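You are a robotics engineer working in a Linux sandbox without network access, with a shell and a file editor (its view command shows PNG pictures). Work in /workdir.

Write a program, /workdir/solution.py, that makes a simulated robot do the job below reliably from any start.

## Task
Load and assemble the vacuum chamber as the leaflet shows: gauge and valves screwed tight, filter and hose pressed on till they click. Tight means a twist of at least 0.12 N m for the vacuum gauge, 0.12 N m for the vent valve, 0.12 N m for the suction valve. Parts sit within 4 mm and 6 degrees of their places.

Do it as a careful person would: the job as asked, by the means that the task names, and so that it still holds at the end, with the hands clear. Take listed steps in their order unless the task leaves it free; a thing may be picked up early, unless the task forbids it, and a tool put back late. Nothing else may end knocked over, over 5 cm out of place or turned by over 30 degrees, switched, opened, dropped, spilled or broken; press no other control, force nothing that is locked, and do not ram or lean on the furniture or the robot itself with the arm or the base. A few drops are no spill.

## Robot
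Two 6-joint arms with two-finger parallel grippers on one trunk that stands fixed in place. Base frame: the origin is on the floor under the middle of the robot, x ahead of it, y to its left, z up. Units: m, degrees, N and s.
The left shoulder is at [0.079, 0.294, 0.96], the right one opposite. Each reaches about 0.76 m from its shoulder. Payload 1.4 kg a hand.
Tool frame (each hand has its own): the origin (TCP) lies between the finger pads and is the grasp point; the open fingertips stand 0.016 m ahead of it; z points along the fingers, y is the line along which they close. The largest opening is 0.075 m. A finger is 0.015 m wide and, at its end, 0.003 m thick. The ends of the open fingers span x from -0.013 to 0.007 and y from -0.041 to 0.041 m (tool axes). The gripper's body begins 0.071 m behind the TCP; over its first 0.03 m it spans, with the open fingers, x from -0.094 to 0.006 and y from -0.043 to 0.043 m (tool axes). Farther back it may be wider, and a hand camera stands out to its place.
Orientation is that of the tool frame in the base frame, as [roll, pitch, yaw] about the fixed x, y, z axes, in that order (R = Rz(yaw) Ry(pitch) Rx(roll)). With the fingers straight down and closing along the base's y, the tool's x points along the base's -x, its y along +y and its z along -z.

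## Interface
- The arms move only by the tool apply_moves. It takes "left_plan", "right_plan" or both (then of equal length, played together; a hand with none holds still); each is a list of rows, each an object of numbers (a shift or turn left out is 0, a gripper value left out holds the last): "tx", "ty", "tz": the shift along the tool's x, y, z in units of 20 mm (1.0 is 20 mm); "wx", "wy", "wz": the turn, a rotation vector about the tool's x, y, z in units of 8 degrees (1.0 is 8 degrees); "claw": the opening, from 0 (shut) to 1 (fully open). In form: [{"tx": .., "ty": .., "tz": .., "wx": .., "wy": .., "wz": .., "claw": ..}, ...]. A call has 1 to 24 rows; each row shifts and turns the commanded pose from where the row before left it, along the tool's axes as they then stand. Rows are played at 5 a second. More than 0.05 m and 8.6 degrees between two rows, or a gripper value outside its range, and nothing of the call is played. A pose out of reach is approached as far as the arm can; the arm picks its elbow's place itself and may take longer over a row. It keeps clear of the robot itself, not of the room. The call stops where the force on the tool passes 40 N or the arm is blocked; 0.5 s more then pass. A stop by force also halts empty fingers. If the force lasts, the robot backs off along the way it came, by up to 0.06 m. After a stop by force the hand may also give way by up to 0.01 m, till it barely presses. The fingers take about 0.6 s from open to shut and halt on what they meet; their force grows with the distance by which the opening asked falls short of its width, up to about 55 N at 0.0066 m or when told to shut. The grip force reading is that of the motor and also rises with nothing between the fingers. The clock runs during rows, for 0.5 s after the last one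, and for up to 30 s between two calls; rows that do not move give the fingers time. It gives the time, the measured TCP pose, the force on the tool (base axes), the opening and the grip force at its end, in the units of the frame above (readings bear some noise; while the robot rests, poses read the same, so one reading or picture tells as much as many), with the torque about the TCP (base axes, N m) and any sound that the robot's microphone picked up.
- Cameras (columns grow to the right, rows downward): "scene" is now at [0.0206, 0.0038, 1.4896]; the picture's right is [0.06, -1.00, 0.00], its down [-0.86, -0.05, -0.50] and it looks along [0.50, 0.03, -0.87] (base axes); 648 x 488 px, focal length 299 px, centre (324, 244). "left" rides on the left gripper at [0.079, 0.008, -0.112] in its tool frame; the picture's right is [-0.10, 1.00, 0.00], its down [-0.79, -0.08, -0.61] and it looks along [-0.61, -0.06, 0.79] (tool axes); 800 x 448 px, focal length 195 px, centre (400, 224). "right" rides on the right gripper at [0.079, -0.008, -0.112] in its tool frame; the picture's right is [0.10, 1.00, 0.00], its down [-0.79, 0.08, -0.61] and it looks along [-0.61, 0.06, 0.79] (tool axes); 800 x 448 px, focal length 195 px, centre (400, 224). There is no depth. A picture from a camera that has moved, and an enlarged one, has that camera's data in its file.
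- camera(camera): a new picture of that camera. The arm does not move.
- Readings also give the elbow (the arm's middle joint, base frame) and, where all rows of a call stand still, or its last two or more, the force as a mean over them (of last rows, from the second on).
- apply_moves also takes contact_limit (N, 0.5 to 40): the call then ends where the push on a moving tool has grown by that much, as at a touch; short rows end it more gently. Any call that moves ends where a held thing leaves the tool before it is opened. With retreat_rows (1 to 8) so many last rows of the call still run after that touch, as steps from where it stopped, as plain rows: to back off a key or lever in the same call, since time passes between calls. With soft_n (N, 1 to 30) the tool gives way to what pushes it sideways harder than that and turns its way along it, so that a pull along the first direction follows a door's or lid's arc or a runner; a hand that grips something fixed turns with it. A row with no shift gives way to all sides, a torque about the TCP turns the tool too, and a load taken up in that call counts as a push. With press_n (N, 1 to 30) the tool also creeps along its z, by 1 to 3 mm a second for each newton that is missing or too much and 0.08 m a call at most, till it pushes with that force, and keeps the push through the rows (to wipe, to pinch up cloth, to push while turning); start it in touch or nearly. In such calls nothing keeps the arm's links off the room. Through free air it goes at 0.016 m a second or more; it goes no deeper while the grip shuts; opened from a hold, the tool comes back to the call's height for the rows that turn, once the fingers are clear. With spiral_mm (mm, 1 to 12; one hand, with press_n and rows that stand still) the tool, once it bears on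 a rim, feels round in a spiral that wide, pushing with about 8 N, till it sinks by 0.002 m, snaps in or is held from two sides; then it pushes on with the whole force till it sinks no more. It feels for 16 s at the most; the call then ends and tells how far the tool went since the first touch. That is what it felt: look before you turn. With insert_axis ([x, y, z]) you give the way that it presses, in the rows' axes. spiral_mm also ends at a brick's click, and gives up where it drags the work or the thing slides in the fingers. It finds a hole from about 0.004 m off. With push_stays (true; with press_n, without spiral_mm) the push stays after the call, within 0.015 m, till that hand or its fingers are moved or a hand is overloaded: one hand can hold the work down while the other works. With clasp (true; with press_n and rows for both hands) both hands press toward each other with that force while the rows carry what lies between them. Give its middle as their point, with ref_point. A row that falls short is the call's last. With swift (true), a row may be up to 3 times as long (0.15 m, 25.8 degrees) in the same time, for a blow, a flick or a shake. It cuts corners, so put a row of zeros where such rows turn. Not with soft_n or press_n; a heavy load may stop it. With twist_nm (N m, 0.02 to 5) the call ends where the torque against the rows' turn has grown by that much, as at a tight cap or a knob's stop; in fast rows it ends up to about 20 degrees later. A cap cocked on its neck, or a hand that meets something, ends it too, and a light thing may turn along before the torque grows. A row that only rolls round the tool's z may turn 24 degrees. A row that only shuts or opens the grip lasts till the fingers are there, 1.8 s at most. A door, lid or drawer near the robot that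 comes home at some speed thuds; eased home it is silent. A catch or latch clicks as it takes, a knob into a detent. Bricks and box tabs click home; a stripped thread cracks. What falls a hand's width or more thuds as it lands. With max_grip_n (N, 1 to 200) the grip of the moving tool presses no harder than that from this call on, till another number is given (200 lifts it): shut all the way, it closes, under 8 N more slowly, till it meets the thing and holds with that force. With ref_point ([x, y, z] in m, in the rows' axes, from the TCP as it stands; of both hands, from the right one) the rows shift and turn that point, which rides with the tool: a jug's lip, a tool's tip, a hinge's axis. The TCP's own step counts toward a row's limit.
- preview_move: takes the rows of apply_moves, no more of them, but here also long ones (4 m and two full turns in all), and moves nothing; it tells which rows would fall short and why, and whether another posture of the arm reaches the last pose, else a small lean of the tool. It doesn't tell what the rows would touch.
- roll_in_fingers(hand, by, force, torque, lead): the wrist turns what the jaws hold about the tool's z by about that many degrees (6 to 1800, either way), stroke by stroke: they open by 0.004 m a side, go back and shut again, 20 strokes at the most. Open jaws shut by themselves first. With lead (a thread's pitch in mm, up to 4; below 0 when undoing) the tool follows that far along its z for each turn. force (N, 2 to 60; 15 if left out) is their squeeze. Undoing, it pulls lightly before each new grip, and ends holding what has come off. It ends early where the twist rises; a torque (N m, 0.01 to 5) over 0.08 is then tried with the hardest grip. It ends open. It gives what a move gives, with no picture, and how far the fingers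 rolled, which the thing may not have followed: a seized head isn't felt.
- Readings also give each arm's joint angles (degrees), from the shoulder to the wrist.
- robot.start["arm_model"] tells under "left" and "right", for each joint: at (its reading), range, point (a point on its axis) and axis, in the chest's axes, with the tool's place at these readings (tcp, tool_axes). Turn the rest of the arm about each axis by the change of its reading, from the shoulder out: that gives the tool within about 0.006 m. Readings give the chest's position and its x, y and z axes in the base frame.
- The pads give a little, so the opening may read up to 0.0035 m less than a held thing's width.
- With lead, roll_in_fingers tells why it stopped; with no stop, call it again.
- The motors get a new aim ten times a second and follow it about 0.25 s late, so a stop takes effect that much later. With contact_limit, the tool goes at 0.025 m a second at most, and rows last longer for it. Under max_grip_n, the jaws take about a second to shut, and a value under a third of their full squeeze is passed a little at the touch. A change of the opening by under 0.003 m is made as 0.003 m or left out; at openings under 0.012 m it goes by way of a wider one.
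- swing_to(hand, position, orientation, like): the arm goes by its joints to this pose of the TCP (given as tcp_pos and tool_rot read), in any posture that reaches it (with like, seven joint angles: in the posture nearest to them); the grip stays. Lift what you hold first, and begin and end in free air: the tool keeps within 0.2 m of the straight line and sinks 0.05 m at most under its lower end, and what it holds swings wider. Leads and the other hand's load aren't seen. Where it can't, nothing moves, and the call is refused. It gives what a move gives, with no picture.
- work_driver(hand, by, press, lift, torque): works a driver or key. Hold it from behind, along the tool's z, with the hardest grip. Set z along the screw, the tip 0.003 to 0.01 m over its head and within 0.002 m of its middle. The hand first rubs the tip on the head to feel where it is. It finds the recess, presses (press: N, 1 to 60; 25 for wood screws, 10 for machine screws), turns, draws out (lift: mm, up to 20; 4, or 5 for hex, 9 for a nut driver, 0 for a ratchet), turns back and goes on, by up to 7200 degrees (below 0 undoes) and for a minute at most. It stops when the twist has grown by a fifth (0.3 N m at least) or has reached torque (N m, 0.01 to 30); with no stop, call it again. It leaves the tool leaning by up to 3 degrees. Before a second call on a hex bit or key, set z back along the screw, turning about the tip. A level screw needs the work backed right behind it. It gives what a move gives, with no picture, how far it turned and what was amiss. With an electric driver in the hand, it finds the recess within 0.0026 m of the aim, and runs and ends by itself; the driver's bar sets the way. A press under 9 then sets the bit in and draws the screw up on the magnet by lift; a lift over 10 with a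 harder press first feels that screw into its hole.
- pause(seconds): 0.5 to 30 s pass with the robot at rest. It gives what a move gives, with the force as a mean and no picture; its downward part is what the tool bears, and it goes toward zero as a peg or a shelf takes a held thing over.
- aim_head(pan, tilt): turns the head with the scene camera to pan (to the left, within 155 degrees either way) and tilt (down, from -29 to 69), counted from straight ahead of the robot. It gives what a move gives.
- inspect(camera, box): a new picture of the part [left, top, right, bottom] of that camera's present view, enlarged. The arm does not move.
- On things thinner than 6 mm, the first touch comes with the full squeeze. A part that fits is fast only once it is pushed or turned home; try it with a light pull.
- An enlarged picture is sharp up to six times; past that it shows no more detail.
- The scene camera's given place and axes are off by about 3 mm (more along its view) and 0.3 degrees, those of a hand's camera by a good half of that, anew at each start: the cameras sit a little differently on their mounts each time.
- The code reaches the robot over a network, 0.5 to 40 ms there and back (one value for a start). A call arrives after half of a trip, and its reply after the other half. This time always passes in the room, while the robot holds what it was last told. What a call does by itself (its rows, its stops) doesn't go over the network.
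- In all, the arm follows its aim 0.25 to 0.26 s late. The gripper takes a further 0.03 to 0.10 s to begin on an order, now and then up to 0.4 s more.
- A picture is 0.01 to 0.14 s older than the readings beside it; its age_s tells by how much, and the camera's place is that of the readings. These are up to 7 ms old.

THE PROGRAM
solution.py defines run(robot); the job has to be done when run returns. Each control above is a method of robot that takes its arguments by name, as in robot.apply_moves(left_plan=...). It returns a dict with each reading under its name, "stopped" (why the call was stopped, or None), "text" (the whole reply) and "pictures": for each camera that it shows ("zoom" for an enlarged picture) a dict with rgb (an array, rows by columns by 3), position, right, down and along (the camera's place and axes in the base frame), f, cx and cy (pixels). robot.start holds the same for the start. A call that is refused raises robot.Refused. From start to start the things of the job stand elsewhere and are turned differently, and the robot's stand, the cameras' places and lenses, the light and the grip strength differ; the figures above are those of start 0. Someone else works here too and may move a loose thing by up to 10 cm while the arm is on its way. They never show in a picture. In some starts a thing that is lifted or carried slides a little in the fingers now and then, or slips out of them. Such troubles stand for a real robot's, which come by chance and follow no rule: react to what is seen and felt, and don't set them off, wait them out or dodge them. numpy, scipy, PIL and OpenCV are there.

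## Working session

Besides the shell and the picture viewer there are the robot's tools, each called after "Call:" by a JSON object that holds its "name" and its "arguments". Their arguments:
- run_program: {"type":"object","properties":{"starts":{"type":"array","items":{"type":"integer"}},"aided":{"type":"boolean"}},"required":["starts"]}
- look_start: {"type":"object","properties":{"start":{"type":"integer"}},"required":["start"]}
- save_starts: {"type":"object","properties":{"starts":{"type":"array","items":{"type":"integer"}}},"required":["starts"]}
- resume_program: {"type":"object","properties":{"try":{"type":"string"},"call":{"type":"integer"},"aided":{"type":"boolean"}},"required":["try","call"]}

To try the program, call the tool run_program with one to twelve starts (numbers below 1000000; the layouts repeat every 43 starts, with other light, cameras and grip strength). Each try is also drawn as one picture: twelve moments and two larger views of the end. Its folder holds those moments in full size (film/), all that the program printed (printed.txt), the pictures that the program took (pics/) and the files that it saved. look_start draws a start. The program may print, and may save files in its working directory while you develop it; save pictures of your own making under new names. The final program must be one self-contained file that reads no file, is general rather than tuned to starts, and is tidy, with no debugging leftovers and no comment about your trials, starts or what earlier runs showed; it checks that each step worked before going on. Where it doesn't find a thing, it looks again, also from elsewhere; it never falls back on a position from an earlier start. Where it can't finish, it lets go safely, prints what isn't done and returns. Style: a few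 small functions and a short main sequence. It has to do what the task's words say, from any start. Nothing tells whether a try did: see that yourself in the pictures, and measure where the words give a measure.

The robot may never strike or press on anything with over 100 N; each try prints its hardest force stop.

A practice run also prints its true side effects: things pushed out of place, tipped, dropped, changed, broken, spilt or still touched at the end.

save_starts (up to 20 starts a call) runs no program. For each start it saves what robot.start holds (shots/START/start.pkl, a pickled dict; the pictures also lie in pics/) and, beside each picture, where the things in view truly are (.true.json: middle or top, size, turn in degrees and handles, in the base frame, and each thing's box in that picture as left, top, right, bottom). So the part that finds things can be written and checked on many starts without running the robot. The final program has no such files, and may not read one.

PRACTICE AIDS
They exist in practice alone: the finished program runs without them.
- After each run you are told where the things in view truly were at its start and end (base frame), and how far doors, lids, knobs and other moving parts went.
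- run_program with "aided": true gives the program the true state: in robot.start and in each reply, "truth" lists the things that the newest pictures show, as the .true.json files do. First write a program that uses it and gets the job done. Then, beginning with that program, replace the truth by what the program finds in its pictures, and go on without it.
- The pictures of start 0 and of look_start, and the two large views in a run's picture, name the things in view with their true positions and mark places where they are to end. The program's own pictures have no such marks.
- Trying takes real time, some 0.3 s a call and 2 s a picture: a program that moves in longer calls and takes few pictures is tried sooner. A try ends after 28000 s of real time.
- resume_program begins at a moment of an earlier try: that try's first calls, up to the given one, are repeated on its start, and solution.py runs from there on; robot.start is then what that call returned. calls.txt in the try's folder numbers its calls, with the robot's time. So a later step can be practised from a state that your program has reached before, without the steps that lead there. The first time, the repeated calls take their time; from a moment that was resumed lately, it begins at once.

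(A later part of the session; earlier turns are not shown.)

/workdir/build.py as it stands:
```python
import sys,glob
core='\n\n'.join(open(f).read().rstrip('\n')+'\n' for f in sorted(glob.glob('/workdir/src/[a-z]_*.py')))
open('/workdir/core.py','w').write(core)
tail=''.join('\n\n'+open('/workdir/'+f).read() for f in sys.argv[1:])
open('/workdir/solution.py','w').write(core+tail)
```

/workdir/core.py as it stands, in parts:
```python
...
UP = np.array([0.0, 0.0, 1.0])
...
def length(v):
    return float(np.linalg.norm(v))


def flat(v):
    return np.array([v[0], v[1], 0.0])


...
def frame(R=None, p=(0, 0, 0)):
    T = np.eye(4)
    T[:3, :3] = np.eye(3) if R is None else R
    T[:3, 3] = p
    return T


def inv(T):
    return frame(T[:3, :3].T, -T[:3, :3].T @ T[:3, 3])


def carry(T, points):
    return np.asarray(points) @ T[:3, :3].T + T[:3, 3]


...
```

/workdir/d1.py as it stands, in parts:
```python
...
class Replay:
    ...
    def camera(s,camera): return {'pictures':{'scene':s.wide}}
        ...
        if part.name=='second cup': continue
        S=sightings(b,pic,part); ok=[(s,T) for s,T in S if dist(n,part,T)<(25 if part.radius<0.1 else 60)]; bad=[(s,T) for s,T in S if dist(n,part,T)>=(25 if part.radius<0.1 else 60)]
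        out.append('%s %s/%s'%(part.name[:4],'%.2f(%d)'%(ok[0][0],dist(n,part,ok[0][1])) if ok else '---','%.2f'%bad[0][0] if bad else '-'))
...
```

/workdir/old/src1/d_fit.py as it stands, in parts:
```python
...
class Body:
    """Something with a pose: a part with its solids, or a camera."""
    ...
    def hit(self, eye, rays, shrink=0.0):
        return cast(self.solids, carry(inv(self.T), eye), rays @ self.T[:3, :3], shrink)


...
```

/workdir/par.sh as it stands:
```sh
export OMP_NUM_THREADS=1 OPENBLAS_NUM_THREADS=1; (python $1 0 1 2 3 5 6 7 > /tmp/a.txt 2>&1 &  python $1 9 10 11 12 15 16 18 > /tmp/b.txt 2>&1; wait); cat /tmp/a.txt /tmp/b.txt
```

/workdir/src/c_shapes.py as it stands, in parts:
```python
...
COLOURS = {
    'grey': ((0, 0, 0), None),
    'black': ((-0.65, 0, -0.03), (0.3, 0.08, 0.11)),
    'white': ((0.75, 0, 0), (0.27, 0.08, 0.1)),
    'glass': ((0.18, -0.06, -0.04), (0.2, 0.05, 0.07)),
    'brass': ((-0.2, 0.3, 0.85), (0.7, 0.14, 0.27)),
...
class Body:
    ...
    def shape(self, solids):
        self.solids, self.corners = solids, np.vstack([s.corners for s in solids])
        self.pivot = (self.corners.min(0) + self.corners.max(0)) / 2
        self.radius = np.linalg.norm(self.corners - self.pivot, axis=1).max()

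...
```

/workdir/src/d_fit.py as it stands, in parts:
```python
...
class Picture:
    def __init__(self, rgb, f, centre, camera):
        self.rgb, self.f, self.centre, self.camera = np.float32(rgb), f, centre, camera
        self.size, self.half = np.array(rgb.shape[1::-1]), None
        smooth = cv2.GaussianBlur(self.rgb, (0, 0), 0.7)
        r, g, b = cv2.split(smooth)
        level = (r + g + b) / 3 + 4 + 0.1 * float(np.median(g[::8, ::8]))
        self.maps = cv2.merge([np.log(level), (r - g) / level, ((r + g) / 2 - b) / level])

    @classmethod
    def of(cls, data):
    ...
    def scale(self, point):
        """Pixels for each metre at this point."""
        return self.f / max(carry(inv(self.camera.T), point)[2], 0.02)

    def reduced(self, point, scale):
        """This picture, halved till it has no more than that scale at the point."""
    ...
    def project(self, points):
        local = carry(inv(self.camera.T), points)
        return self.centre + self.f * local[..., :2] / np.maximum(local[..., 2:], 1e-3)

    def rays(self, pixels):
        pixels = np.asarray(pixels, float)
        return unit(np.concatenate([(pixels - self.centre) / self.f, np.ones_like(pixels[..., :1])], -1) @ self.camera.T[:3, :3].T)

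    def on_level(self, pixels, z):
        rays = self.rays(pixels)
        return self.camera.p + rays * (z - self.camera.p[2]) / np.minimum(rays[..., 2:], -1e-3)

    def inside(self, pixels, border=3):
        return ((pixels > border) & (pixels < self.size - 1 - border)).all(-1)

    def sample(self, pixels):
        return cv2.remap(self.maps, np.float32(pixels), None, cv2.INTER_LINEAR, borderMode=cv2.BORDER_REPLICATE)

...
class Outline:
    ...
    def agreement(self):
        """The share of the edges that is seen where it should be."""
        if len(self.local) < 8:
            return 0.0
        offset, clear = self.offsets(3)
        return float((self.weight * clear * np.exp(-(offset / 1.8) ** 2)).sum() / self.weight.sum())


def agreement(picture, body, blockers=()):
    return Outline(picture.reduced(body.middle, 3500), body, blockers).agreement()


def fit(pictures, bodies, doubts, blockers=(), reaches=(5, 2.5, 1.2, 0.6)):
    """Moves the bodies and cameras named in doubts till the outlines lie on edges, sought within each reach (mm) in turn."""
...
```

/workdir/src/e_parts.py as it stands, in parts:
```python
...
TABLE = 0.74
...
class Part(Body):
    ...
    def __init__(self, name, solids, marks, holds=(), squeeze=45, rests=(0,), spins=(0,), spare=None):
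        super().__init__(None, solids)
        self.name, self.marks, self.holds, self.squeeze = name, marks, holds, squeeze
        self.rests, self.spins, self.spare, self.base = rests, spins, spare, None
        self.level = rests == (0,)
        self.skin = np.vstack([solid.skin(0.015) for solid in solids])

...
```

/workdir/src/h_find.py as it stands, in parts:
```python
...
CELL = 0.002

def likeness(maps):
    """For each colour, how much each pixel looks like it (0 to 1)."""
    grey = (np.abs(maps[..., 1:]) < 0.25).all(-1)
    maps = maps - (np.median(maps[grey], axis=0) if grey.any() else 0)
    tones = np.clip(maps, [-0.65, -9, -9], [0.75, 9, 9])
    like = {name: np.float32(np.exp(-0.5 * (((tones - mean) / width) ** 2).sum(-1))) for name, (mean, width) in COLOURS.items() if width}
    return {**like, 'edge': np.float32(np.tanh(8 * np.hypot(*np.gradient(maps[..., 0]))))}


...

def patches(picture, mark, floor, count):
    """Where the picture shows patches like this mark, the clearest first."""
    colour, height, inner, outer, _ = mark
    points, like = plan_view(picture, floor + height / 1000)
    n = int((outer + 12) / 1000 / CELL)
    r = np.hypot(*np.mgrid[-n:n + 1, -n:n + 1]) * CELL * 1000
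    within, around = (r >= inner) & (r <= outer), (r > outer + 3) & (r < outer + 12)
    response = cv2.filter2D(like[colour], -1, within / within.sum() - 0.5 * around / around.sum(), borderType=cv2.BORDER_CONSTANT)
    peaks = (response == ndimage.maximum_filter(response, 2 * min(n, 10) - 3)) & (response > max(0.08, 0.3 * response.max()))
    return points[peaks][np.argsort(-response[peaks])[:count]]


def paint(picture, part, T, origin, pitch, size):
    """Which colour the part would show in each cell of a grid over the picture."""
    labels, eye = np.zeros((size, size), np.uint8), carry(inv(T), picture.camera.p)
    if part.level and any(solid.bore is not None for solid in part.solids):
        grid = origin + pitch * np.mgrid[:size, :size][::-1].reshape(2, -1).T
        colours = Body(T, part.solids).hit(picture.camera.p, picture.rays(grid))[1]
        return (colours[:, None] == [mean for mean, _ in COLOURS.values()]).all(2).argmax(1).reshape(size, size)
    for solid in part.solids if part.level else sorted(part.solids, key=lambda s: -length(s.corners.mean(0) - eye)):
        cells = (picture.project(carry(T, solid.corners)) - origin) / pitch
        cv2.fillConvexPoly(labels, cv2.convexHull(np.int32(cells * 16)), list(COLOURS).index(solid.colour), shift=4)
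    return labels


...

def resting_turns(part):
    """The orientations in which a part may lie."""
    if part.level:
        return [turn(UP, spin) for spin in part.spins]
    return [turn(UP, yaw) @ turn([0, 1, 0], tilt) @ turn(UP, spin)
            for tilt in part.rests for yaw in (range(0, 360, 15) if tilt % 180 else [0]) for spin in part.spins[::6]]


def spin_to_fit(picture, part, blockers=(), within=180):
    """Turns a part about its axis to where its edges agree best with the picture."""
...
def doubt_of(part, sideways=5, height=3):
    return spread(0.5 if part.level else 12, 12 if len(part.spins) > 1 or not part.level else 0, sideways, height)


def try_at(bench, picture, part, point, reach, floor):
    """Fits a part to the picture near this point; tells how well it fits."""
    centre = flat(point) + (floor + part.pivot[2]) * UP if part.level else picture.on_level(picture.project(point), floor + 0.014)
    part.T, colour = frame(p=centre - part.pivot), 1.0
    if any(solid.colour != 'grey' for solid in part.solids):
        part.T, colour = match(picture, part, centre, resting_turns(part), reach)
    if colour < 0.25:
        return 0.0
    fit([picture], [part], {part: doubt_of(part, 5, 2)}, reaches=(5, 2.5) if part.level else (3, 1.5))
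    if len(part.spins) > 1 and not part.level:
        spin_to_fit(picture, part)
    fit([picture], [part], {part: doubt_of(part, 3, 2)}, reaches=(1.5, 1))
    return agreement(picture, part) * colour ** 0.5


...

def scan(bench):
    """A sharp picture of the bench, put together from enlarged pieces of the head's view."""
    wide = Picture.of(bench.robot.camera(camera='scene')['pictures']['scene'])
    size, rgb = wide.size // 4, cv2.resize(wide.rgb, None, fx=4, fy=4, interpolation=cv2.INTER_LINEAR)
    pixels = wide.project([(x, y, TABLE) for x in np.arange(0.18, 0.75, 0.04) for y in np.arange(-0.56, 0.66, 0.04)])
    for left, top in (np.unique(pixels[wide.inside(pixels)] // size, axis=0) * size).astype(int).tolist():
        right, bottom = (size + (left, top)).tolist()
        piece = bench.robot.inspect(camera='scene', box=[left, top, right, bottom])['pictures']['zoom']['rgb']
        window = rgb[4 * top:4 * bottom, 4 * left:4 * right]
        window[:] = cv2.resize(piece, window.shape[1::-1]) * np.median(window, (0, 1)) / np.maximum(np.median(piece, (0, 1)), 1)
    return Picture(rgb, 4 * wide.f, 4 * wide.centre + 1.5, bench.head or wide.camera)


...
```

```bash
cd /workdir; python - <<'E'
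s=open('src/d_fit.py').read()
s=s.replace('''        self.maps = cv2.merge([np.log(level), (r - g) / level, ((r + g) / 2 - b) / level])
''','''        self.maps = cv2.merge([np.log(level), (r - g) / level, ((r + g) / 2 - b) / level])
        self.cast = np.median(self.maps[::8, ::8], (0, 1)) * np.float32([0, 1, 1])
''')
open('src/d_fit.py','w').write(s)
s=open('src/h_find.py').read()
a=s.index('def likeness'); b=s.index('def patches')
s=s[:a]+'''def likeness(picture, pixels):
    """For each colour, how much each of a grid of pixels looks like it (0 to 1)."""
    seen, maps = picture.inside(pixels, 1), picture.sample(pixels) - picture.cast
    grey = seen & (np.abs(maps[..., 1:]) < 0.12).all(-1)
    maps[..., 0] = np.clip(maps[..., 0] - np.median(maps[grey, 0] if grey.any() else maps[..., 0]), -0.65, 0.75)
    like = {name: np.exp(-0.5 * (((maps - mean) / width) ** 2).sum(-1)) for name, (mean, width) in COLOURS.items() if width}
    like['edge'] = np.tanh(8 * np.hypot(*np.gradient(maps[..., 0])))
    return {name: np.float32(values * seen) for name, values in like.items()}


def square(middle, pitch, half):
    return middle + pitch * np.stack(np.meshgrid(*[np.arange(-half, half + 1)] * 2), -1)


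@lru_cache(8)
def plan_view(picture, z):
    """The points of a grid over the bench at that height, and how much each looks like each colour."""
    points = np.stack(np.meshgrid(np.arange(0.12, 0.86, CELL), np.arange(-0.64, 0.74, CELL), [z], indexing='ij'), -1)[:, :, 0]
    small = picture.reduced(picture.on_level(picture.size / 2, z), 1.6 / CELL)
    return points, likeness(small, small.project(points))


'''+s[b:]
s=s.replace("2 * min(n, 10) - 3)","min(n, 20) - 2)")
a=s.index('def paint'); b=s.index('def resting_turns')
s=s[:a]+'''def trace(picture, part, T, grid):
    """For each colour of the part, which pixels of the grid would show it."""
    colours = Body(T, part.solids).hit(picture.camera.p, picture.rays(grid.reshape(-1, 2)))[1].reshape(*grid.shape[:2], 3)
    return {c: np.float32((colours == COLOURS[c][0]).all(-1)) for c in part.colours}


def paint(picture, part, T, grid):
    """A quicker trace for parts without hollows."""
    labels, eye = np.full(grid.shape[:2], 99, np.uint8), carry(inv(T), picture.camera.p)
    for solid in part.solids if part.level else sorted(part.solids, key=lambda s: -length(s.corners.mean(0) - eye)):
        cells = (picture.project(carry(T, solid.corners)) - grid[0, 0]) / (grid[1, 1] - grid[0, 0])
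        cv2.fillConvexPoly(labels, cv2.convexHull(np.int32(cells * 16)), list(COLOURS).index(solid.colour), shift=4)
    return {c: np.float32(labels == list(COLOURS).index(c)) for c in part.colours}


def match(picture, part, centre, turns, reach):
    """The pose within reach of centre, in one of these orientations, in which the part's colours match best."""
    cell = part.radius / 24
    picture = picture.reduced(centre, 2 / cell)
    middle, pitch, slack = picture.project(centre), cell * picture.scale(centre), int(reach / cell)
    like, grid = likeness(picture, square(middle, pitch, 30 + slack)), square(middle, pitch, 30)
    best = -np.inf, None
    for R in turns:
        masks = (trace if len(turns) == 1 else paint)(picture, part, frame(R, centre - R @ part.pivot), grid)
        _, score, _, place = cv2.minMaxLoc(sum(cv2.matchTemplate(like[c] - 0.25, mask, cv2.TM_CCORR) for c, mask in masks.items()))
        if score > best[0]:
            best = score, frame(R, picture.on_level(middle + pitch * (np.array(place) - slack), centre[2]) - R @ part.pivot)
    return best[1]


def colour_share(picture, part):
    """How well the part's colours are seen where they should be (0 to 1); small patches count nearly as much as large ones."""
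    picture = picture.reduced(part.middle, 60 / part.radius)
    grid = square(picture.project(part.middle), part.radius / 30 * picture.scale(part.middle), 45)
    like, masks = likeness(picture, grid), trace(picture, part, part.T, grid)
    shares = [(np.log(0.05 + like[c][mask > 0].mean()), mask.sum() ** 0.3) for c, mask in masks.items() if mask.sum() > 12]
    return float(np.exp(np.average(*np.array(shares).T[:1], weights=np.array(shares)[:, 1]))) if shares else 0.5


'''+s[b:]
a=s.index('def try_at'); b=s.index('def scan')
s=s[:a]+'''def try_at(picture, part, point, reach, floor):
    """Fits a part to the picture near this point; tells how well it fits."""
    centre = flat(point) + (floor + part.pivot[2]) * UP if part.level else picture.on_level(picture.project(point), floor + 0.014)
    part.T = match(picture, part, centre, resting_turns(part), reach) if part.colours else frame(p=centre - part.pivot)
    if colour_share(picture, part) < 0.15:
        return 0.0
    fit([picture], [part], {part: doubt_of(part, 5, 2)}, reaches=(5, 2.5) if part.level else (3, 1.5))
    if len(part.spins) > 1 and not part.level:
        spin_to_fit(picture, part)
    fit([picture], [part], {part: doubt_of(part, 3, 2)}, reaches=(1.5, 1))
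    return (agreement(picture, part) * colour_share(picture, part)) ** 0.5


def sightings(picture, part, floor=TABLE):
    """The poses in which the picture may show a part, each with its score."""
    found = []
    for mark in part.marks:
        for point in patches(picture, mark, floor, 4 if part.level else 12):
            found.append((try_at(picture, part, point, mark[4] / 1000, floor), part.T))
    part.T = None
    return sorted(found, key=lambda pair: -pair[0])


'''+s[b:]
s=s.replace("float(np.exp(np.average(*np.array(shares).T[:1], weights=np.array(shares)[:, 1])))","float(np.exp(sum(s * w for s, w in shares) / sum(w for _, w in shares)))")
open('src/h_find.py','w').write(s)
s=open('src/e_parts.py').read()
s=s.replace("        self.level = rests == (0,)\n","        self.level, self.colours = rests == (0,), sorted({solid.colour for solid in solids} - {'grey'})\n")
open('src/e_parts.py','w').write(s)
E
python build.py; sed -i 's/sightings(b,pic,part)/sightings(pic,part)/' d1.py; bash par.sh d1.py
```

```text
0 23s carr 0.74(7)/- gask 0.73(8)/- lid 0.63(8)/0.15 pot 0.47(8)/0.41 firs 0.87(6)/- hold 0.79(8)/- pump 0.45(-1)/- leaf 0.64(-1)/- gaug 0.82(8)/0.28 suct 0.59(7)/0.43 vent 0.71(11)/0.37 filt 0.73(8)/0.46 coup 0.72(9)/0.40
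1 24s carr 0.75(7)/- gask 0.78(5)/- lid 0.62(7)/0.14 pot 0.48(5)/0.29 firs 0.73(6)/- hold 0.77(10)/- pump 0.43(-1)/- leaf 0.50(-1)/- gaug 0.81(10)/0.27 suct 0.61(8)/0.43 vent 0.65(9)/0.44 filt 0.73(6)/0.31 coup 0.70(11)/0.41
2 23s carr 0.75(5)/- gask 0.81(6)/- lid 0.70(6)/0.16 pot 0.52(6)/0.43 firs 0.69(4)/- hold 0.83(9)/- pump 0.48(-1)/- leaf ---/0.24 gaug 0.81(11)/0.31 suct 0.64(6)/0.46 vent 0.73(5)/0.34 filt 0.74(4)/0.30 coup 0.83(3)/0.56
3 22s carr 0.72(5)/- gask 0.76(3)/- lid 0.67(5)/0.14 pot 0.46(4)/0.39 firs 0.75(5)/- hold 0.70(6)/- pump 0.30(-1)/- leaf 0.69(19)/0.24 gaug 0.55(21)/0.28 suct 0.49(15)/0.38 vent 0.66(4)/0.31 filt 0.73(2)/0.32 coup 0.73(9)/0.49
5 24s carr 0.62(3)/- gask 0.67(4)/- lid 0.63(4)/0.18 pot 0.48(6)/0.40 firs 0.71(3)/- hold 0.75(4)/- pump 0.35(-1)/- leaf 0.61(35)/- gaug 0.66(15)/0.28 suct 0.61(5)/0.39 vent 0.69(10)/0.43 filt 0.57(10)/0.43 coup 0.66(9)/0.50
6 20s carr 0.68(4)/- gask 0.68(6)/- lid ---/0.13 pot 0.43(5)/0.27 firs 0.55(5)/- hold 0.53(7)/- pump 0.33(13)/- leaf 0.67(27)/0.26 gaug 0.55(7)/0.34 suct 0.62(7)/0.40 vent 0.67(9)/0.41 filt 0.85(8)/0.43 coup 0.63(11)/0.47
7 19s carr 0.73(5)/0.13 gask 0.76(6)/- lid 0.64(5)/0.15 pot 0.51(6)/0.32 firs 0.71(5)/- hold 0.80(-1)/- pump 0.31(-1)/- leaf 0.71(-1)/- gaug 0.62(6)/0.27 suct 0.75(6)/0.40 vent 0.58(6)/0.48 filt 0.72(6)/0.51 coup 0.68(14)/0.46
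9 21s carr 0.75(2)/- gask 0.69(2)/- lid 0.61(3)/0.16 pot 0.47(1)/0.41 firs 0.69(3)/- hold 0.65(3)/- pump 0.34(-1)/- leaf 0.63(-1)/- gaug 0.77(10)/0.35 suct 0.59(1)/0.41 vent 0.68(1)/0.44 filt 0.68(1)/0.28 coup 0.67(5)/0.47
10 21s carr 0.55(5)/- gask 0.76(6)/- lid 0.67(6)/0.16 pot 0.44(4)/0.42 firs 0.72(5)/- hold 0.82(7)/- pump 0.42(10)/- leaf 0.42(33)/0.26 gaug 0.65(11)/0.28 suct 0.40(7)/0.35 vent ---/0.33 filt 0.76(3)/0.44 coup 0.53(11)/0.48
11 24s carr 0.73(5)/- gask 0.73(8)/- lid 0.62(4)/0.15 pot 0.51(6)/0.30 firs 0.74(5)/- hold 0.75(4)/- pump 0.32(23)/- leaf 0.68(-1)/- gaug 0.77(6)/0.32 suct 0.69(5)/0.29 vent 0.40(4)/0.44 filt 0.79(4)/0.42 coup 0.78(10)/0.40
12 19s carr 0.74(1)/- gask 0.74(3)/- lid ---/0.20 pot 0.49(4)/0.41 firs 0.56(1)/- hold 0.00(1)/- pump 0.40(-1)/- leaf 0.59(-1)/- gaug 0.63(7)/0.29 suct 0.66(3)/0.39 vent 0.61(4)/0.36 filt 0.44(13)/0.36 coup 0.66(11)/0.36
15 22s carr 0.66(5)/- gask 0.75(6)/- lid 0.64(7)/0.12 pot 0.44(5)/0.28 firs 0.82(5)/- hold 0.73(11)/- pump 0.45(-1)/- leaf 0.66(25)/0.20 gaug 0.74(15)/0.28 suct 0.67(13)/0.43 vent 0.71(7)/0.42 filt 0.74(6)/0.41 coup 0.54(12)/0.46
16 21s carr 0.77(3)/- gask 0.78(2)/- lid 0.65(3)/0.13 pot 0.44(3)/0.43 firs 0.78(4)/- hold 0.76(4)/- pump 0.41(3)/- leaf 0.68(19)/- gaug 0.79(8)/0.30 suct 0.56(9)/0.44 vent 0.66(13)/0.61 filt 0.77(2)/0.40 coup 0.50(17)/0.50
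18 22s carr 0.86(3)/- gask 0.76(4)/- lid 0.64(3)/0.17 pot 0.47(4)/0.43 firs 0.76(3)/- hold 0.84(1)/- pump 0.41(6)/- leaf 0.49(-1)/- gaug 0.74(2)/0.34 suct 0.71(4)/0.45 vent 0.76(7)/0.44 filt 0.78(6)/0.34 coup 0.79(3)/0.30
```

```bash
cd /workdir && ls && wc -l src/*.py && cat src/a_base.py src/c_shapes.py src/d_fit.py
```

```text
build.py
cl.py
core.py
d1.py
d2.py
hooks.py
kp.py
lag.py
mont.py
off.py
old
par.sh
pics
r1.py
r2.py
r3.py
r4.py
refine.py
runs
scans.py
shots
solution.py
src
start0
v
x1.py
x2.py
x3.py
x4.py
  162 src/a_base.py
  168 src/c_shapes.py
  151 src/d_fit.py
   51 src/dev.py
   78 src/e_parts.py
  128 src/f_arm.py
  169 src/g_plan.py
  187 src/h_find.py
   89 src/i_job.py
 1183 total
"""Loads and assembles the vacuum chamber as its leaflet shows."""
from copy import copy
from functools import lru_cache
from itertools import product

import cv2
import numpy as np
from scipy import ndimage
from scipy.optimize import least_squares
from scipy.spatial import ConvexHull, Delaunay, KDTree
from scipy.spatial.transform import Rotation

UP = np.array([0.0, 0.0, 1.0])
SIDE = {'left': 1.0, 'right': -1.0}


class Trouble(Exception):
    """A step did not work."""


# ---------------------------------------------------------------- geometry

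def unit(v):
    v = np.asarray(v, float)
    return v / (np.linalg.norm(v, axis=-1, keepdims=True) + 1e-12)


def length(v):
    return float(np.linalg.norm(v))


def flat(v):
    return np.array([v[0], v[1], 0.0])


def heading(degrees):
    return np.array([np.cos(np.radians(degrees)), np.sin(np.radians(degrees)), 0.0])


def bearing(v):
    return float(np.degrees(np.arctan2(v[1], v[0])))


def wrap(degrees, period=360.0):
    return (degrees + period / 2) % period - period / 2


def angle(a, b):
    return float(np.degrees(np.arccos(np.clip(unit(a) @ unit(b), -1, 1))))


def rot(vector):
    return cv2.Rodrigues(np.array(vector, float))[0]


def turn(axis, degrees):
    return rot(unit(axis) * np.radians(degrees))


def rotvec(R):
    return Rotation.from_matrix(R).as_rotvec()


def align(a, b):
    """The shortest turn that takes direction a to direction b."""
    axis = np.cross(unit(a), unit(b))
    return turn(axis if length(axis) > 1e-9 else np.cross(a, [0.6, 0.8, 0.1]), angle(a, b))


def frame(R=None, p=(0, 0, 0)):
    T = np.eye(4)
    T[:3, :3] = np.eye(3) if R is None else R
    T[:3, 3] = p
    return T


def inv(T):
    return frame(T[:3, :3].T, -T[:3, :3].T @ T[:3, 3])


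def carry(T, points):
    return np.asarray(points) @ T[:3, :3].T + T[:3, 3]


def shifted(T, by):
    return frame(T[:3, :3], T[:3, 3] + by)


def spun(T, degrees):
    """The pose T turned about its own z."""
    return T @ frame(turn(UP, degrees))


def at(x, y, z=0.0):
    return frame(p=np.array([x, y, z]) / 1000)


def blend(A, B, t):
    return frame(A[:3, :3] @ rot(t * rotvec(A[:3, :3].T @ B[:3, :3])), A[:3, 3] + t * (B[:3, 3] - A[:3, 3]))


def gap(A, B):
    """Distance (m) and angle (degrees) between two poses."""
    return length(A[:3, 3] - B[:3, 3]), np.degrees(length(rotvec(A[:3, :3].T @ B[:3, :3])))


def tool_down(p, yaw=0.0, pitch=0.0):
    """Fingers down; at yaw 0 the hand camera is toward the robot, and pitch lowers it."""
    return frame(turn(UP, yaw) @ turn([0, 1, 0], 180 - pitch), p)


# ---------------------------------------------------------------- kinematics

JOINT_AXES = np.array([[0, 0, 1], [0, 1, 0], [0, 1, 0], [0, 1, 0], [-1, 0, 0], [0, 0, -1]], float)
JOINT_POINTS = np.array([[0, 0, -0.0409], [0.02, 0, 0], [0.02, 0, 0.264], [0.265, 0, 0.324],
                         [0.265, 0, 0.25], [0.265, 0, 0.2147]])
JOINT_ZERO = np.array([0, 0, 90, 90, 90, 0.0])
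JOINT_RANGE = np.array([[-148, 148], [-88, 118], [2, 175], [-88, 88], [2, 178], [-118, 118.0]])
WRIST_IN_TOOL = np.array([-0.044, 0.0, -0.1663])


def shoulder(hand):
    return np.array([0.06, 0.3 * SIDE[hand], 0.96])


def mirrored(hand, q):
    """Joint angles as the right arm counts them."""
    return np.array([-q[0], q[1], q[2], q[3], 180 - q[4], -q[5]]) if hand == 'left' else np.array(q, float)


def chain(hand, q):
    """Tool pose, joint points and joint axes at the angles q (counted as for the right arm)."""
    T, points, axes = frame(p=shoulder(hand)), [], []
    for axis, point, value in zip(JOINT_AXES, JOINT_POINTS, q - JOINT_ZERO):
        points.append(carry(T, point))
        axes.append(T[:3, :3] @ axis)
        R = turn(axis, value)
        T = T @ frame(R, point - R @ point)
    return T @ tool_down([0.221, 0, 0.0837]), np.array(points), np.array(axes)


def solve_arm(hand, T):
    """Joint angles for a tool pose, or None if it is too far."""
    wrist = carry(T, WRIST_IN_TOOL) - shoulder(hand)
    swing = bearing(wrist)
    R = turn(UP, -swing) @ T[:3, :3]
    z = R[:, 2]
    pitch = np.arctan2(-z[0], -z[2])
    side = -np.degrees(np.arcsin(np.clip(z[1], -1, 1)))
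    rest = (turn([0, 1, 0], np.degrees(pitch)) @ turn([-1, 0, 0], side)).T @ R @ turn([0, 1, 0], 180)
    x, h = np.hypot(*wrist[:2]) - 0.02 + 0.074 * np.sin(pitch), wrist[2] + 0.074 * np.cos(pitch)
    upper, fore, reach = 0.264, np.hypot(0.245, 0.06), np.hypot(x, h)
    if not abs(upper - fore) + 0.01 < reach < upper + fore - 0.002:
        return None
    lift = np.degrees(np.arctan2(x, h) - np.arccos((upper ** 2 + reach ** 2 - fore ** 2) / (2 * upper * reach)))
    elbow = np.degrees(np.arccos((reach ** 2 - upper ** 2 - fore ** 2) / (2 * upper * fore)) + np.arctan2(0.06, 0.245))
    return np.array([swing, lift, elbow, np.degrees(pitch) - lift - elbow + 180, 90 + side, -bearing(rest[:, 0])])


def joint_room(q):
    """Degrees that the tightest joint has left."""
    return -99.0 if q is None else float(np.minimum(q - JOINT_RANGE[:, 0], JOINT_RANGE[:, 1] - q).min())
# ---------------------------------------------------------------- shapes

# Log brightness, red against green and yellow against blue, each compared with the grey bench: mean and spread.
COLOURS = {
    'grey': ((0, 0, 0), None),
    'black': ((-0.65, 0, -0.03), (0.3, 0.08, 0.11)),
    'white': ((0.75, 0, 0), (0.27, 0.08, 0.1)),
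    'glass': ((0.18, -0.06, -0.04), (0.2, 0.05, 0.07)),
    'brass': ((-0.2, 0.3, 0.85), (0.7, 0.14, 0.27)),
    'tan': ((0.14, 0.25, 0.47), (0.35, 0.07, 0.13)),
    'wood': ((0.37, 0.13, 0.3), (0.3, 0.08, 0.12)),
    'red': ((0, 1.0, 0.55), (0.6, 0.33, 0.22)),
    'blue': ((0, -0.37, -0.85), (0.6, 0.2, 0.35)),
    'green': ((0, -0.75, 0.18), (0.6, 0.28, 0.18)),
    'purple': ((-0.1, 0.35, -0.55), (0.7, 0.18, 0.24)),
}


def ring_points(radius, z, n, phase=0.0):
    a = np.radians(phase) + np.arange(n) * 2 * np.pi / n
    return np.c_[radius * np.cos(a), radius * np.sin(a), np.full(n, z)]


def planes(corners):
    return np.unique(ConvexHull(corners).equations.round(7), axis=0).astype(np.float32)


def segment(a, b, spacing):
    n = max(1, int(length(b - a) / spacing))
    return np.c_[a + np.outer((np.arange(n) + 0.5) / n, b - a), np.tile(unit(b - a), (n, 1))]


class Solid:
    """A convex piece of one colour, with its corners in metres."""
    place = np.eye(4)

    def __init__(self, colour, corners):
        self.colour, self.corners = colour, np.array(corners, float)
        self.planes, self.bore = planes(self.corners), None

    def moved(self, T):
        solid = copy(self)
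        solid.corners, solid.place = carry(T, self.corners), T @ self.place
        solid.planes, solid.bore = [None if faces is None else np.float32(faces @ inv(T)) for faces in (self.planes, self.bore)]
        return solid

    def edges(self, eye, spacing):
        """Points on the edges and the edges' directions."""
        on = np.abs(self.corners @ self.planes[:, :3].T + self.planes[:, 3]) < 1e-5
        pairs = zip(*np.nonzero(np.triu(on.astype(int) @ on.T >= 2, 1)))
        return [segment(self.corners[i], self.corners[j], spacing) for i, j in pairs]

    def distance(self, points):
        outside = (points @ self.planes[:, :3].T + self.planes[:, 3]).max(1)
        return outside if self.bore is None else np.maximum(outside, -(points @ self.bore[:, :3].T + self.bore[:, 3]).max(1))

    def skin(self, spacing):
        """Points all over the surface."""
        points = []
        for corners in self.corners[ConvexHull(self.corners).simplices]:
            n = int(np.ptp(corners, axis=0).max() / spacing) + 1
            points.append(np.array([(i, j, n - i - j) for i in range(n + 1) for j in range(n + 1 - i)]) @ corners / n)
        points = np.vstack([self.corners, *points])
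        first = np.unique((points / spacing).round(), axis=0, return_index=True)[1]
        return points[np.union1d(first, np.arange(len(self.corners)))]


class Round(Solid):
    """A cylinder, cone or tube along z. Heights, radii and bores are in millimetres, each one number or one for each end."""

    def __init__(self, colour, z, radius, bore=None, place=np.eye(4)):
        self.place, n = place, 48 if np.max(radius) > 50 else 20
        self.ends, *inner = [np.c_[z, np.broadcast_to(r, 2)] / 1000 for r in (radius, bore) if r is not None]
        self.rings = np.vstack([self.ends, *inner])
        hull = lambda ends: carry(place, np.vstack([ring_points(r * (1 + 3.3 / n ** 2), h, n) for h, r in ends]))
        super().__init__(colour, hull(self.ends))
        if inner:
            self.bore = planes(hull(inner[0]))
            self.bore = self.bore[np.abs(self.bore[:, :3] @ place[:3, 2]) < 0.99]

    def edges(self, eye, spacing):
        found = []
        for z, r in self.rings:
            n = max(12, int(2 * np.pi * r / spacing))
            found.append(np.c_[ring_points(r, z, n), ring_points(1, 0, n, 90)])
        (z0, r0), (z1, r1) = self.ends
        eye = carry(inv(self.place), eye)
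        cosine = (r0 + (r1 - r0) * (eye[2] - z0) / (z1 - z0)) / (np.hypot(*eye[:2]) + 1e-9)
        for side in (-1, 1) if abs(cosine) < 1 else ():
            out = heading(bearing(eye) + side * np.degrees(np.arccos(cosine)))
            found.append(segment(out * r0 + UP * z0, out * r1 + UP * z1, spacing))
        return [np.c_[carry(self.place, e[:, :3]), e[:, 3:] @ self.place[:3, :3].T] for e in found]


def box(colour, x, y, z):
    return Solid(colour, np.array(list(product(x, y, z))) / 1000)


def hexagon(colour, z0, z1, flats, phase=0.0):
    return Solid(colour, np.vstack([ring_points(flats / 3 ** 0.5, z, 6, phase) for z in (z0, z1)]) / 1000)


def span(faces, eye, rays, shrink):
    """Where rays enter and leave a convex piece, and through which faces."""
    toward = rays @ faces[:, :3].T
    t = -(faces[:, :3] @ eye + faces[:, 3] + np.float32(shrink)) / np.where(toward == 0, np.float32(1e-12), toward)
    enter, leave = np.where(toward < 0, t, -9), np.where(toward >= 0, t, 9)
    return enter.max(1), leave.min(1), enter.argmax(1), leave.argmin(1)


def spread(tilt=0.0, yaw=0.0, sideways=0.0, height=0.0):
    """Uncertainty of a pose, from degrees and millimetres."""
    return np.r_[np.radians([tilt, tilt, yaw]), np.array([sideways, sideways, height]) / 1000]


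class Body:
    """Something with a pose: a thing made of solids, or a camera."""

    def __init__(self, T, solids=()):
        self.T, self.pivot = T, np.zeros(3)
        if solids:
            self.shape(solids)

    def shape(self, solids):
        self.solids, self.corners = solids, np.vstack([s.corners for s in solids])
        self.pivot = (self.corners.min(0) + self.corners.max(0)) / 2
        self.radius = np.linalg.norm(self.corners - self.pivot, axis=1).max()

    @property
    def p(self):
        return self.T[:3, 3]

    @property
    def axis(self):
        return self.T[:3, 2]

    @property
    def middle(self):
        return carry(self.T, self.pivot)

    @property
    def hull(self):
        return carry(self.T, self.corners)

    def nudge(self, twist):
        R, middle = rot(twist[:3]), self.middle
        self.T = frame(R, middle + twist[3:] - R @ middle) @ self.T

    def distance(self, points):
        local = carry(inv(self.T), points)
        return np.min([solid.distance(local) for solid in self.solids], axis=0)

    def hit(self, eye, rays, shrink=0.0):
        """Distance, colour and surface normal of what each ray from the eye meets first."""
        eye, rays = np.float32(carry(inv(self.T), eye)), np.float32(rays @ self.T[:3, :3])
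        depth, colour, normal = np.full(len(rays), 9.0), np.zeros((len(rays), 3)), np.zeros((len(rays), 3))
        if not (np.linalg.norm(np.cross(rays, self.pivot - eye), axis=1) < self.radius + 0.002).any():
            return depth, colour, normal
        for solid in self.solids:
            t, out, face, _ = span(solid.planes, eye, rays, shrink)
            facing = solid.planes[face, :3]
            if solid.bore is not None:
                a, b, _, face = span(solid.bore, eye, rays, -shrink)
                hollow = (a < t) & (t < b)
                t, facing = np.where(hollow, b, t), np.where(hollow[:, None], -solid.bore[face, :3], facing)
            first = (t > 0) & (t < out) & (t < depth)
            depth[first], colour[first], normal[first] = t[first], COLOURS[solid.colour][0], facing[first]
        return depth, colour, normal
# ---------------------------------------------------------------- pictures, and fitting shapes to them

class Picture:
    def __init__(self, rgb, f, centre, camera):
        self.rgb, self.f, self.centre, self.camera = np.float32(rgb), f, centre, camera
        self.size, self.half = np.array(rgb.shape[1::-1]), None
        smooth = cv2.GaussianBlur(self.rgb, (0, 0), 0.7)
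        r, g, b = cv2.split(smooth)
        level = (r + g + b) / 3 + 4 + 0.1 * float(np.median(g[::8, ::8]))
        self.maps = cv2.merge([np.log(level), (r - g) / level, ((r + g) / 2 - b) / level])
        self.cast = np.median(self.maps[::8, ::8], (0, 1)) * np.float32([0, 1, 1])

    @classmethod
    def of(cls, data):
        axes = Rotation.from_matrix(np.c_[data['right'], data['down'], data['along']]).as_matrix()
        return cls(data['rgb'], data['f'], np.array([data['cx'], data['cy']]) - 0.5, Body(frame(axes, data['position'])))

    def scale(self, point):
        """Pixels for each metre at this point."""
        return self.f / max(carry(inv(self.camera.T), point)[2], 0.02)

    def reduced(self, point, scale):
        """This picture, halved till it has no more than that scale at the point."""
        if self.scale(point) <= scale or self.size.min() < 60:
            return self
        if self.half is None:
            w, h = self.size // 2
            small = cv2.resize(self.rgb[:2 * h, :2 * w], (w, h), interpolation=cv2.INTER_AREA)
            self.half = Picture(small, self.f / 2, (self.centre - 0.5) / 2, self.camera)
        self.half.camera = self.camera
        return self.half.reduced(point, scale)

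    def project(self, points):
        local = carry(inv(self.camera.T), points)
        return self.centre + self.f * local[..., :2] / np.maximum(local[..., 2:], 1e-3)

    def rays(self, pixels):
        pixels = np.asarray(pixels, float)
        return unit(np.concatenate([(pixels - self.centre) / self.f, np.ones_like(pixels[..., :1])], -1) @ self.camera.T[:3, :3].T)

    def on_level(self, pixels, z):
        rays = self.rays(pixels)
        return self.camera.p + rays * (z - self.camera.p[2]) / np.minimum(rays[..., 2:], -1e-3)

    def inside(self, pixels, border=3):
        return ((pixels > border) & (pixels < self.size - 1 - border)).all(-1)

    def sample(self, pixels):
        return cv2.remap(self.maps, np.float32(pixels), None, cv2.INTER_LINEAR, borderMode=cv2.BORDER_REPLICATE)

    def box_around(self, points):
        """The part of this picture, a sixth of it at least, that shows these points."""
        pixels = np.clip(self.project(points), 0, self.size)
        half = self.size * np.clip((np.ptp(pixels, axis=0) / self.size).max() * 1.25, 1 / 6, 1) / 2
        middle = np.clip((pixels.min(0) + pixels.max(0)) / 2, half, self.size - half)
        return [int(round(x)) for x in (*(middle - half), *(middle + half))]


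class Outline:
    """The edges of a body that a picture should show, and the change of colour across each."""

    def __init__(self, picture, body, blockers=()):
        self.picture, self.body = picture, body
        eye, scale = picture.camera.p, picture.scale(body.middle)
        spacing = max(body.radius / 22, 2.5 / scale)
        self.local = np.vstack([e for solid in body.solids for e in solid.edges(carry(inv(body.T), eye), spacing)])
        self.keep(picture.inside(self.pixels()))
        for other, shrink in [(body, 0.0002 + body.radius / 400)] + [(b, -0.001) for b in blockers if b is not body]:
            sight = self.points() - eye
            self.keep(other.hit(eye, unit(sight), shrink)[0] > np.linalg.norm(sight, axis=1))
        aside = self.normals() * (0.0004 + body.radius / 300) * scale
        (near, behind, a), (far, ahead, b) = [body.hit(eye, picture.rays(self.pixels() + s * aside)) for s in (-1, 1)]
        real = (np.abs(ahead - behind).sum(1) > 0) | ((a * b).sum(1) < 0.8) | (np.abs(near - far) > 0.006)
        self.keep(real)
        self.contrast = (ahead - behind)[real]
        self.weight = np.where(self.contrast.any(1) | (np.maximum(near, far)[real] > 8), 1.0, 0.5)

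    def keep(self, mask):
        self.local = self.local[mask]

    def points(self):
        return carry(self.body.T, self.local[:, :3])

    def pixels(self):
        return self.picture.project(self.points())

    def normals(self):
        along = unit(self.picture.project(carry(self.body.T, self.local[:, :3] + 1e-4 * self.local[:, 3:])) - self.pixels())
        return along[:, ::-1] * [1, -1]

    def response(self, reach):
        """How much each place across each edge, up to reach pixels away, looks like that edge."""
        normals, steps = self.normals(), np.arange(-reach - 1, reach + 2)
        strip = self.pixels()[:, None] + normals[:, None] * steps[:, None]
        along = (normals[:, ::-1] * [1, -1])[:, None]
        colours = sum(self.picture.sample(strip + k * along) for k in (-1.5, 0, 1.5)) / 3
        change = colours[:, 2:] - colours[:, :-2]
        size = np.linalg.norm(change, axis=2)
        wanted = np.maximum((change * unit(self.contrast)[:, None]).sum(2), 0)
        return np.where(self.contrast.any(1)[:, None], 0.2 * size + 0.8 * wanted, 0.7 * size)

    def offsets(self, reach):
        """Pixels from each edge point to the edge that is seen, and how clear that edge is."""
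        response = self.response(reach + 1)
        mid, before, after = response[:, 1:-1], response[:, :-2], response[:, 2:]
        steps = np.arange(-reach, reach + 1)
        clear = mid ** 2 / (mid ** 2 + 0.12 ** 2) * (mid >= before) * (mid > after)
        best = np.arange(len(mid)), (clear * mid ** 0.3 * np.exp(-(steps / reach) ** 2)).argmax(1)
        bend = np.minimum(before[best] + after[best] - 2 * mid[best], -1e-6)
        return steps[best[1]] + np.clip((before[best] - after[best]) / (2 * bend), -0.5, 0.5), clear[best]

    def slopes(self):
        """Pixels across the edge for each metre that its point moves."""
        camera = self.picture.camera
        local, normals = carry(inv(camera.T), self.points()), self.normals()
        slope = np.c_[normals, -(normals * local[:, :2]).sum(1) / local[:, 2]] * self.picture.f / local[:, 2:]
        return slope @ camera.T[:3, :3].T

    def agreement(self):
        """The share of the edges that is seen where it should be."""
        if len(self.local) < 8:
            return 0.0
        offset, clear = self.offsets(3)
        return float((self.weight * clear * np.exp(-(offset / 1.8) ** 2)).sum() / self.weight.sum())


def agreement(picture, body, blockers=()):
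    return Outline(picture.reduced(body.middle, 3500), body, blockers).agreement()


def fit(pictures, bodies, doubts, blockers=(), reaches=(5, 2.5, 1.2, 0.6)):
    """Moves the bodies and cameras named in doubts till the outlines lie on edges, sought within each reach (mm) in turn."""
    doubt = np.concatenate(list(doubts.values()))
    moved = np.zeros(len(doubt))
    for millimetres in reaches:
        outlines = [Outline(p.reduced(b.middle, 6500 / millimetres), b, [*blockers, *bodies]) for p in pictures for b in bodies]
        outlines = [o for o in outlines if len(o.local)]
        for _ in range(4):
            H, g = np.eye(len(doubt)), -moved
            for o in outlines:
                reach = max(2, round(millimetres / 1000 * o.picture.scale(o.body.middle)))
                (offset, clear), slope, points = o.offsets(reach), o.slopes(), o.points()
                J = np.hstack([np.c_[np.cross(points - b.middle, slope), slope] * ((b is o.body) - (b is o.picture.camera))
                               for b in doubts]) * doubt
                w = o.weight * clear / (1 + (2.5 * offset / reach) ** 2) ** 2 / (0.4 * reach) ** 2 * min(1, 60 / len(offset))
                H, g = H + J.T @ (J * w[:, None]), g + J.T @ (w * offset)
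            step = np.linalg.solve(H, g)
            moved += step
            for b, twist in zip(doubts, (step * doubt).reshape(-1, 6)):
                b.nudge(twist)
    return outlines
```

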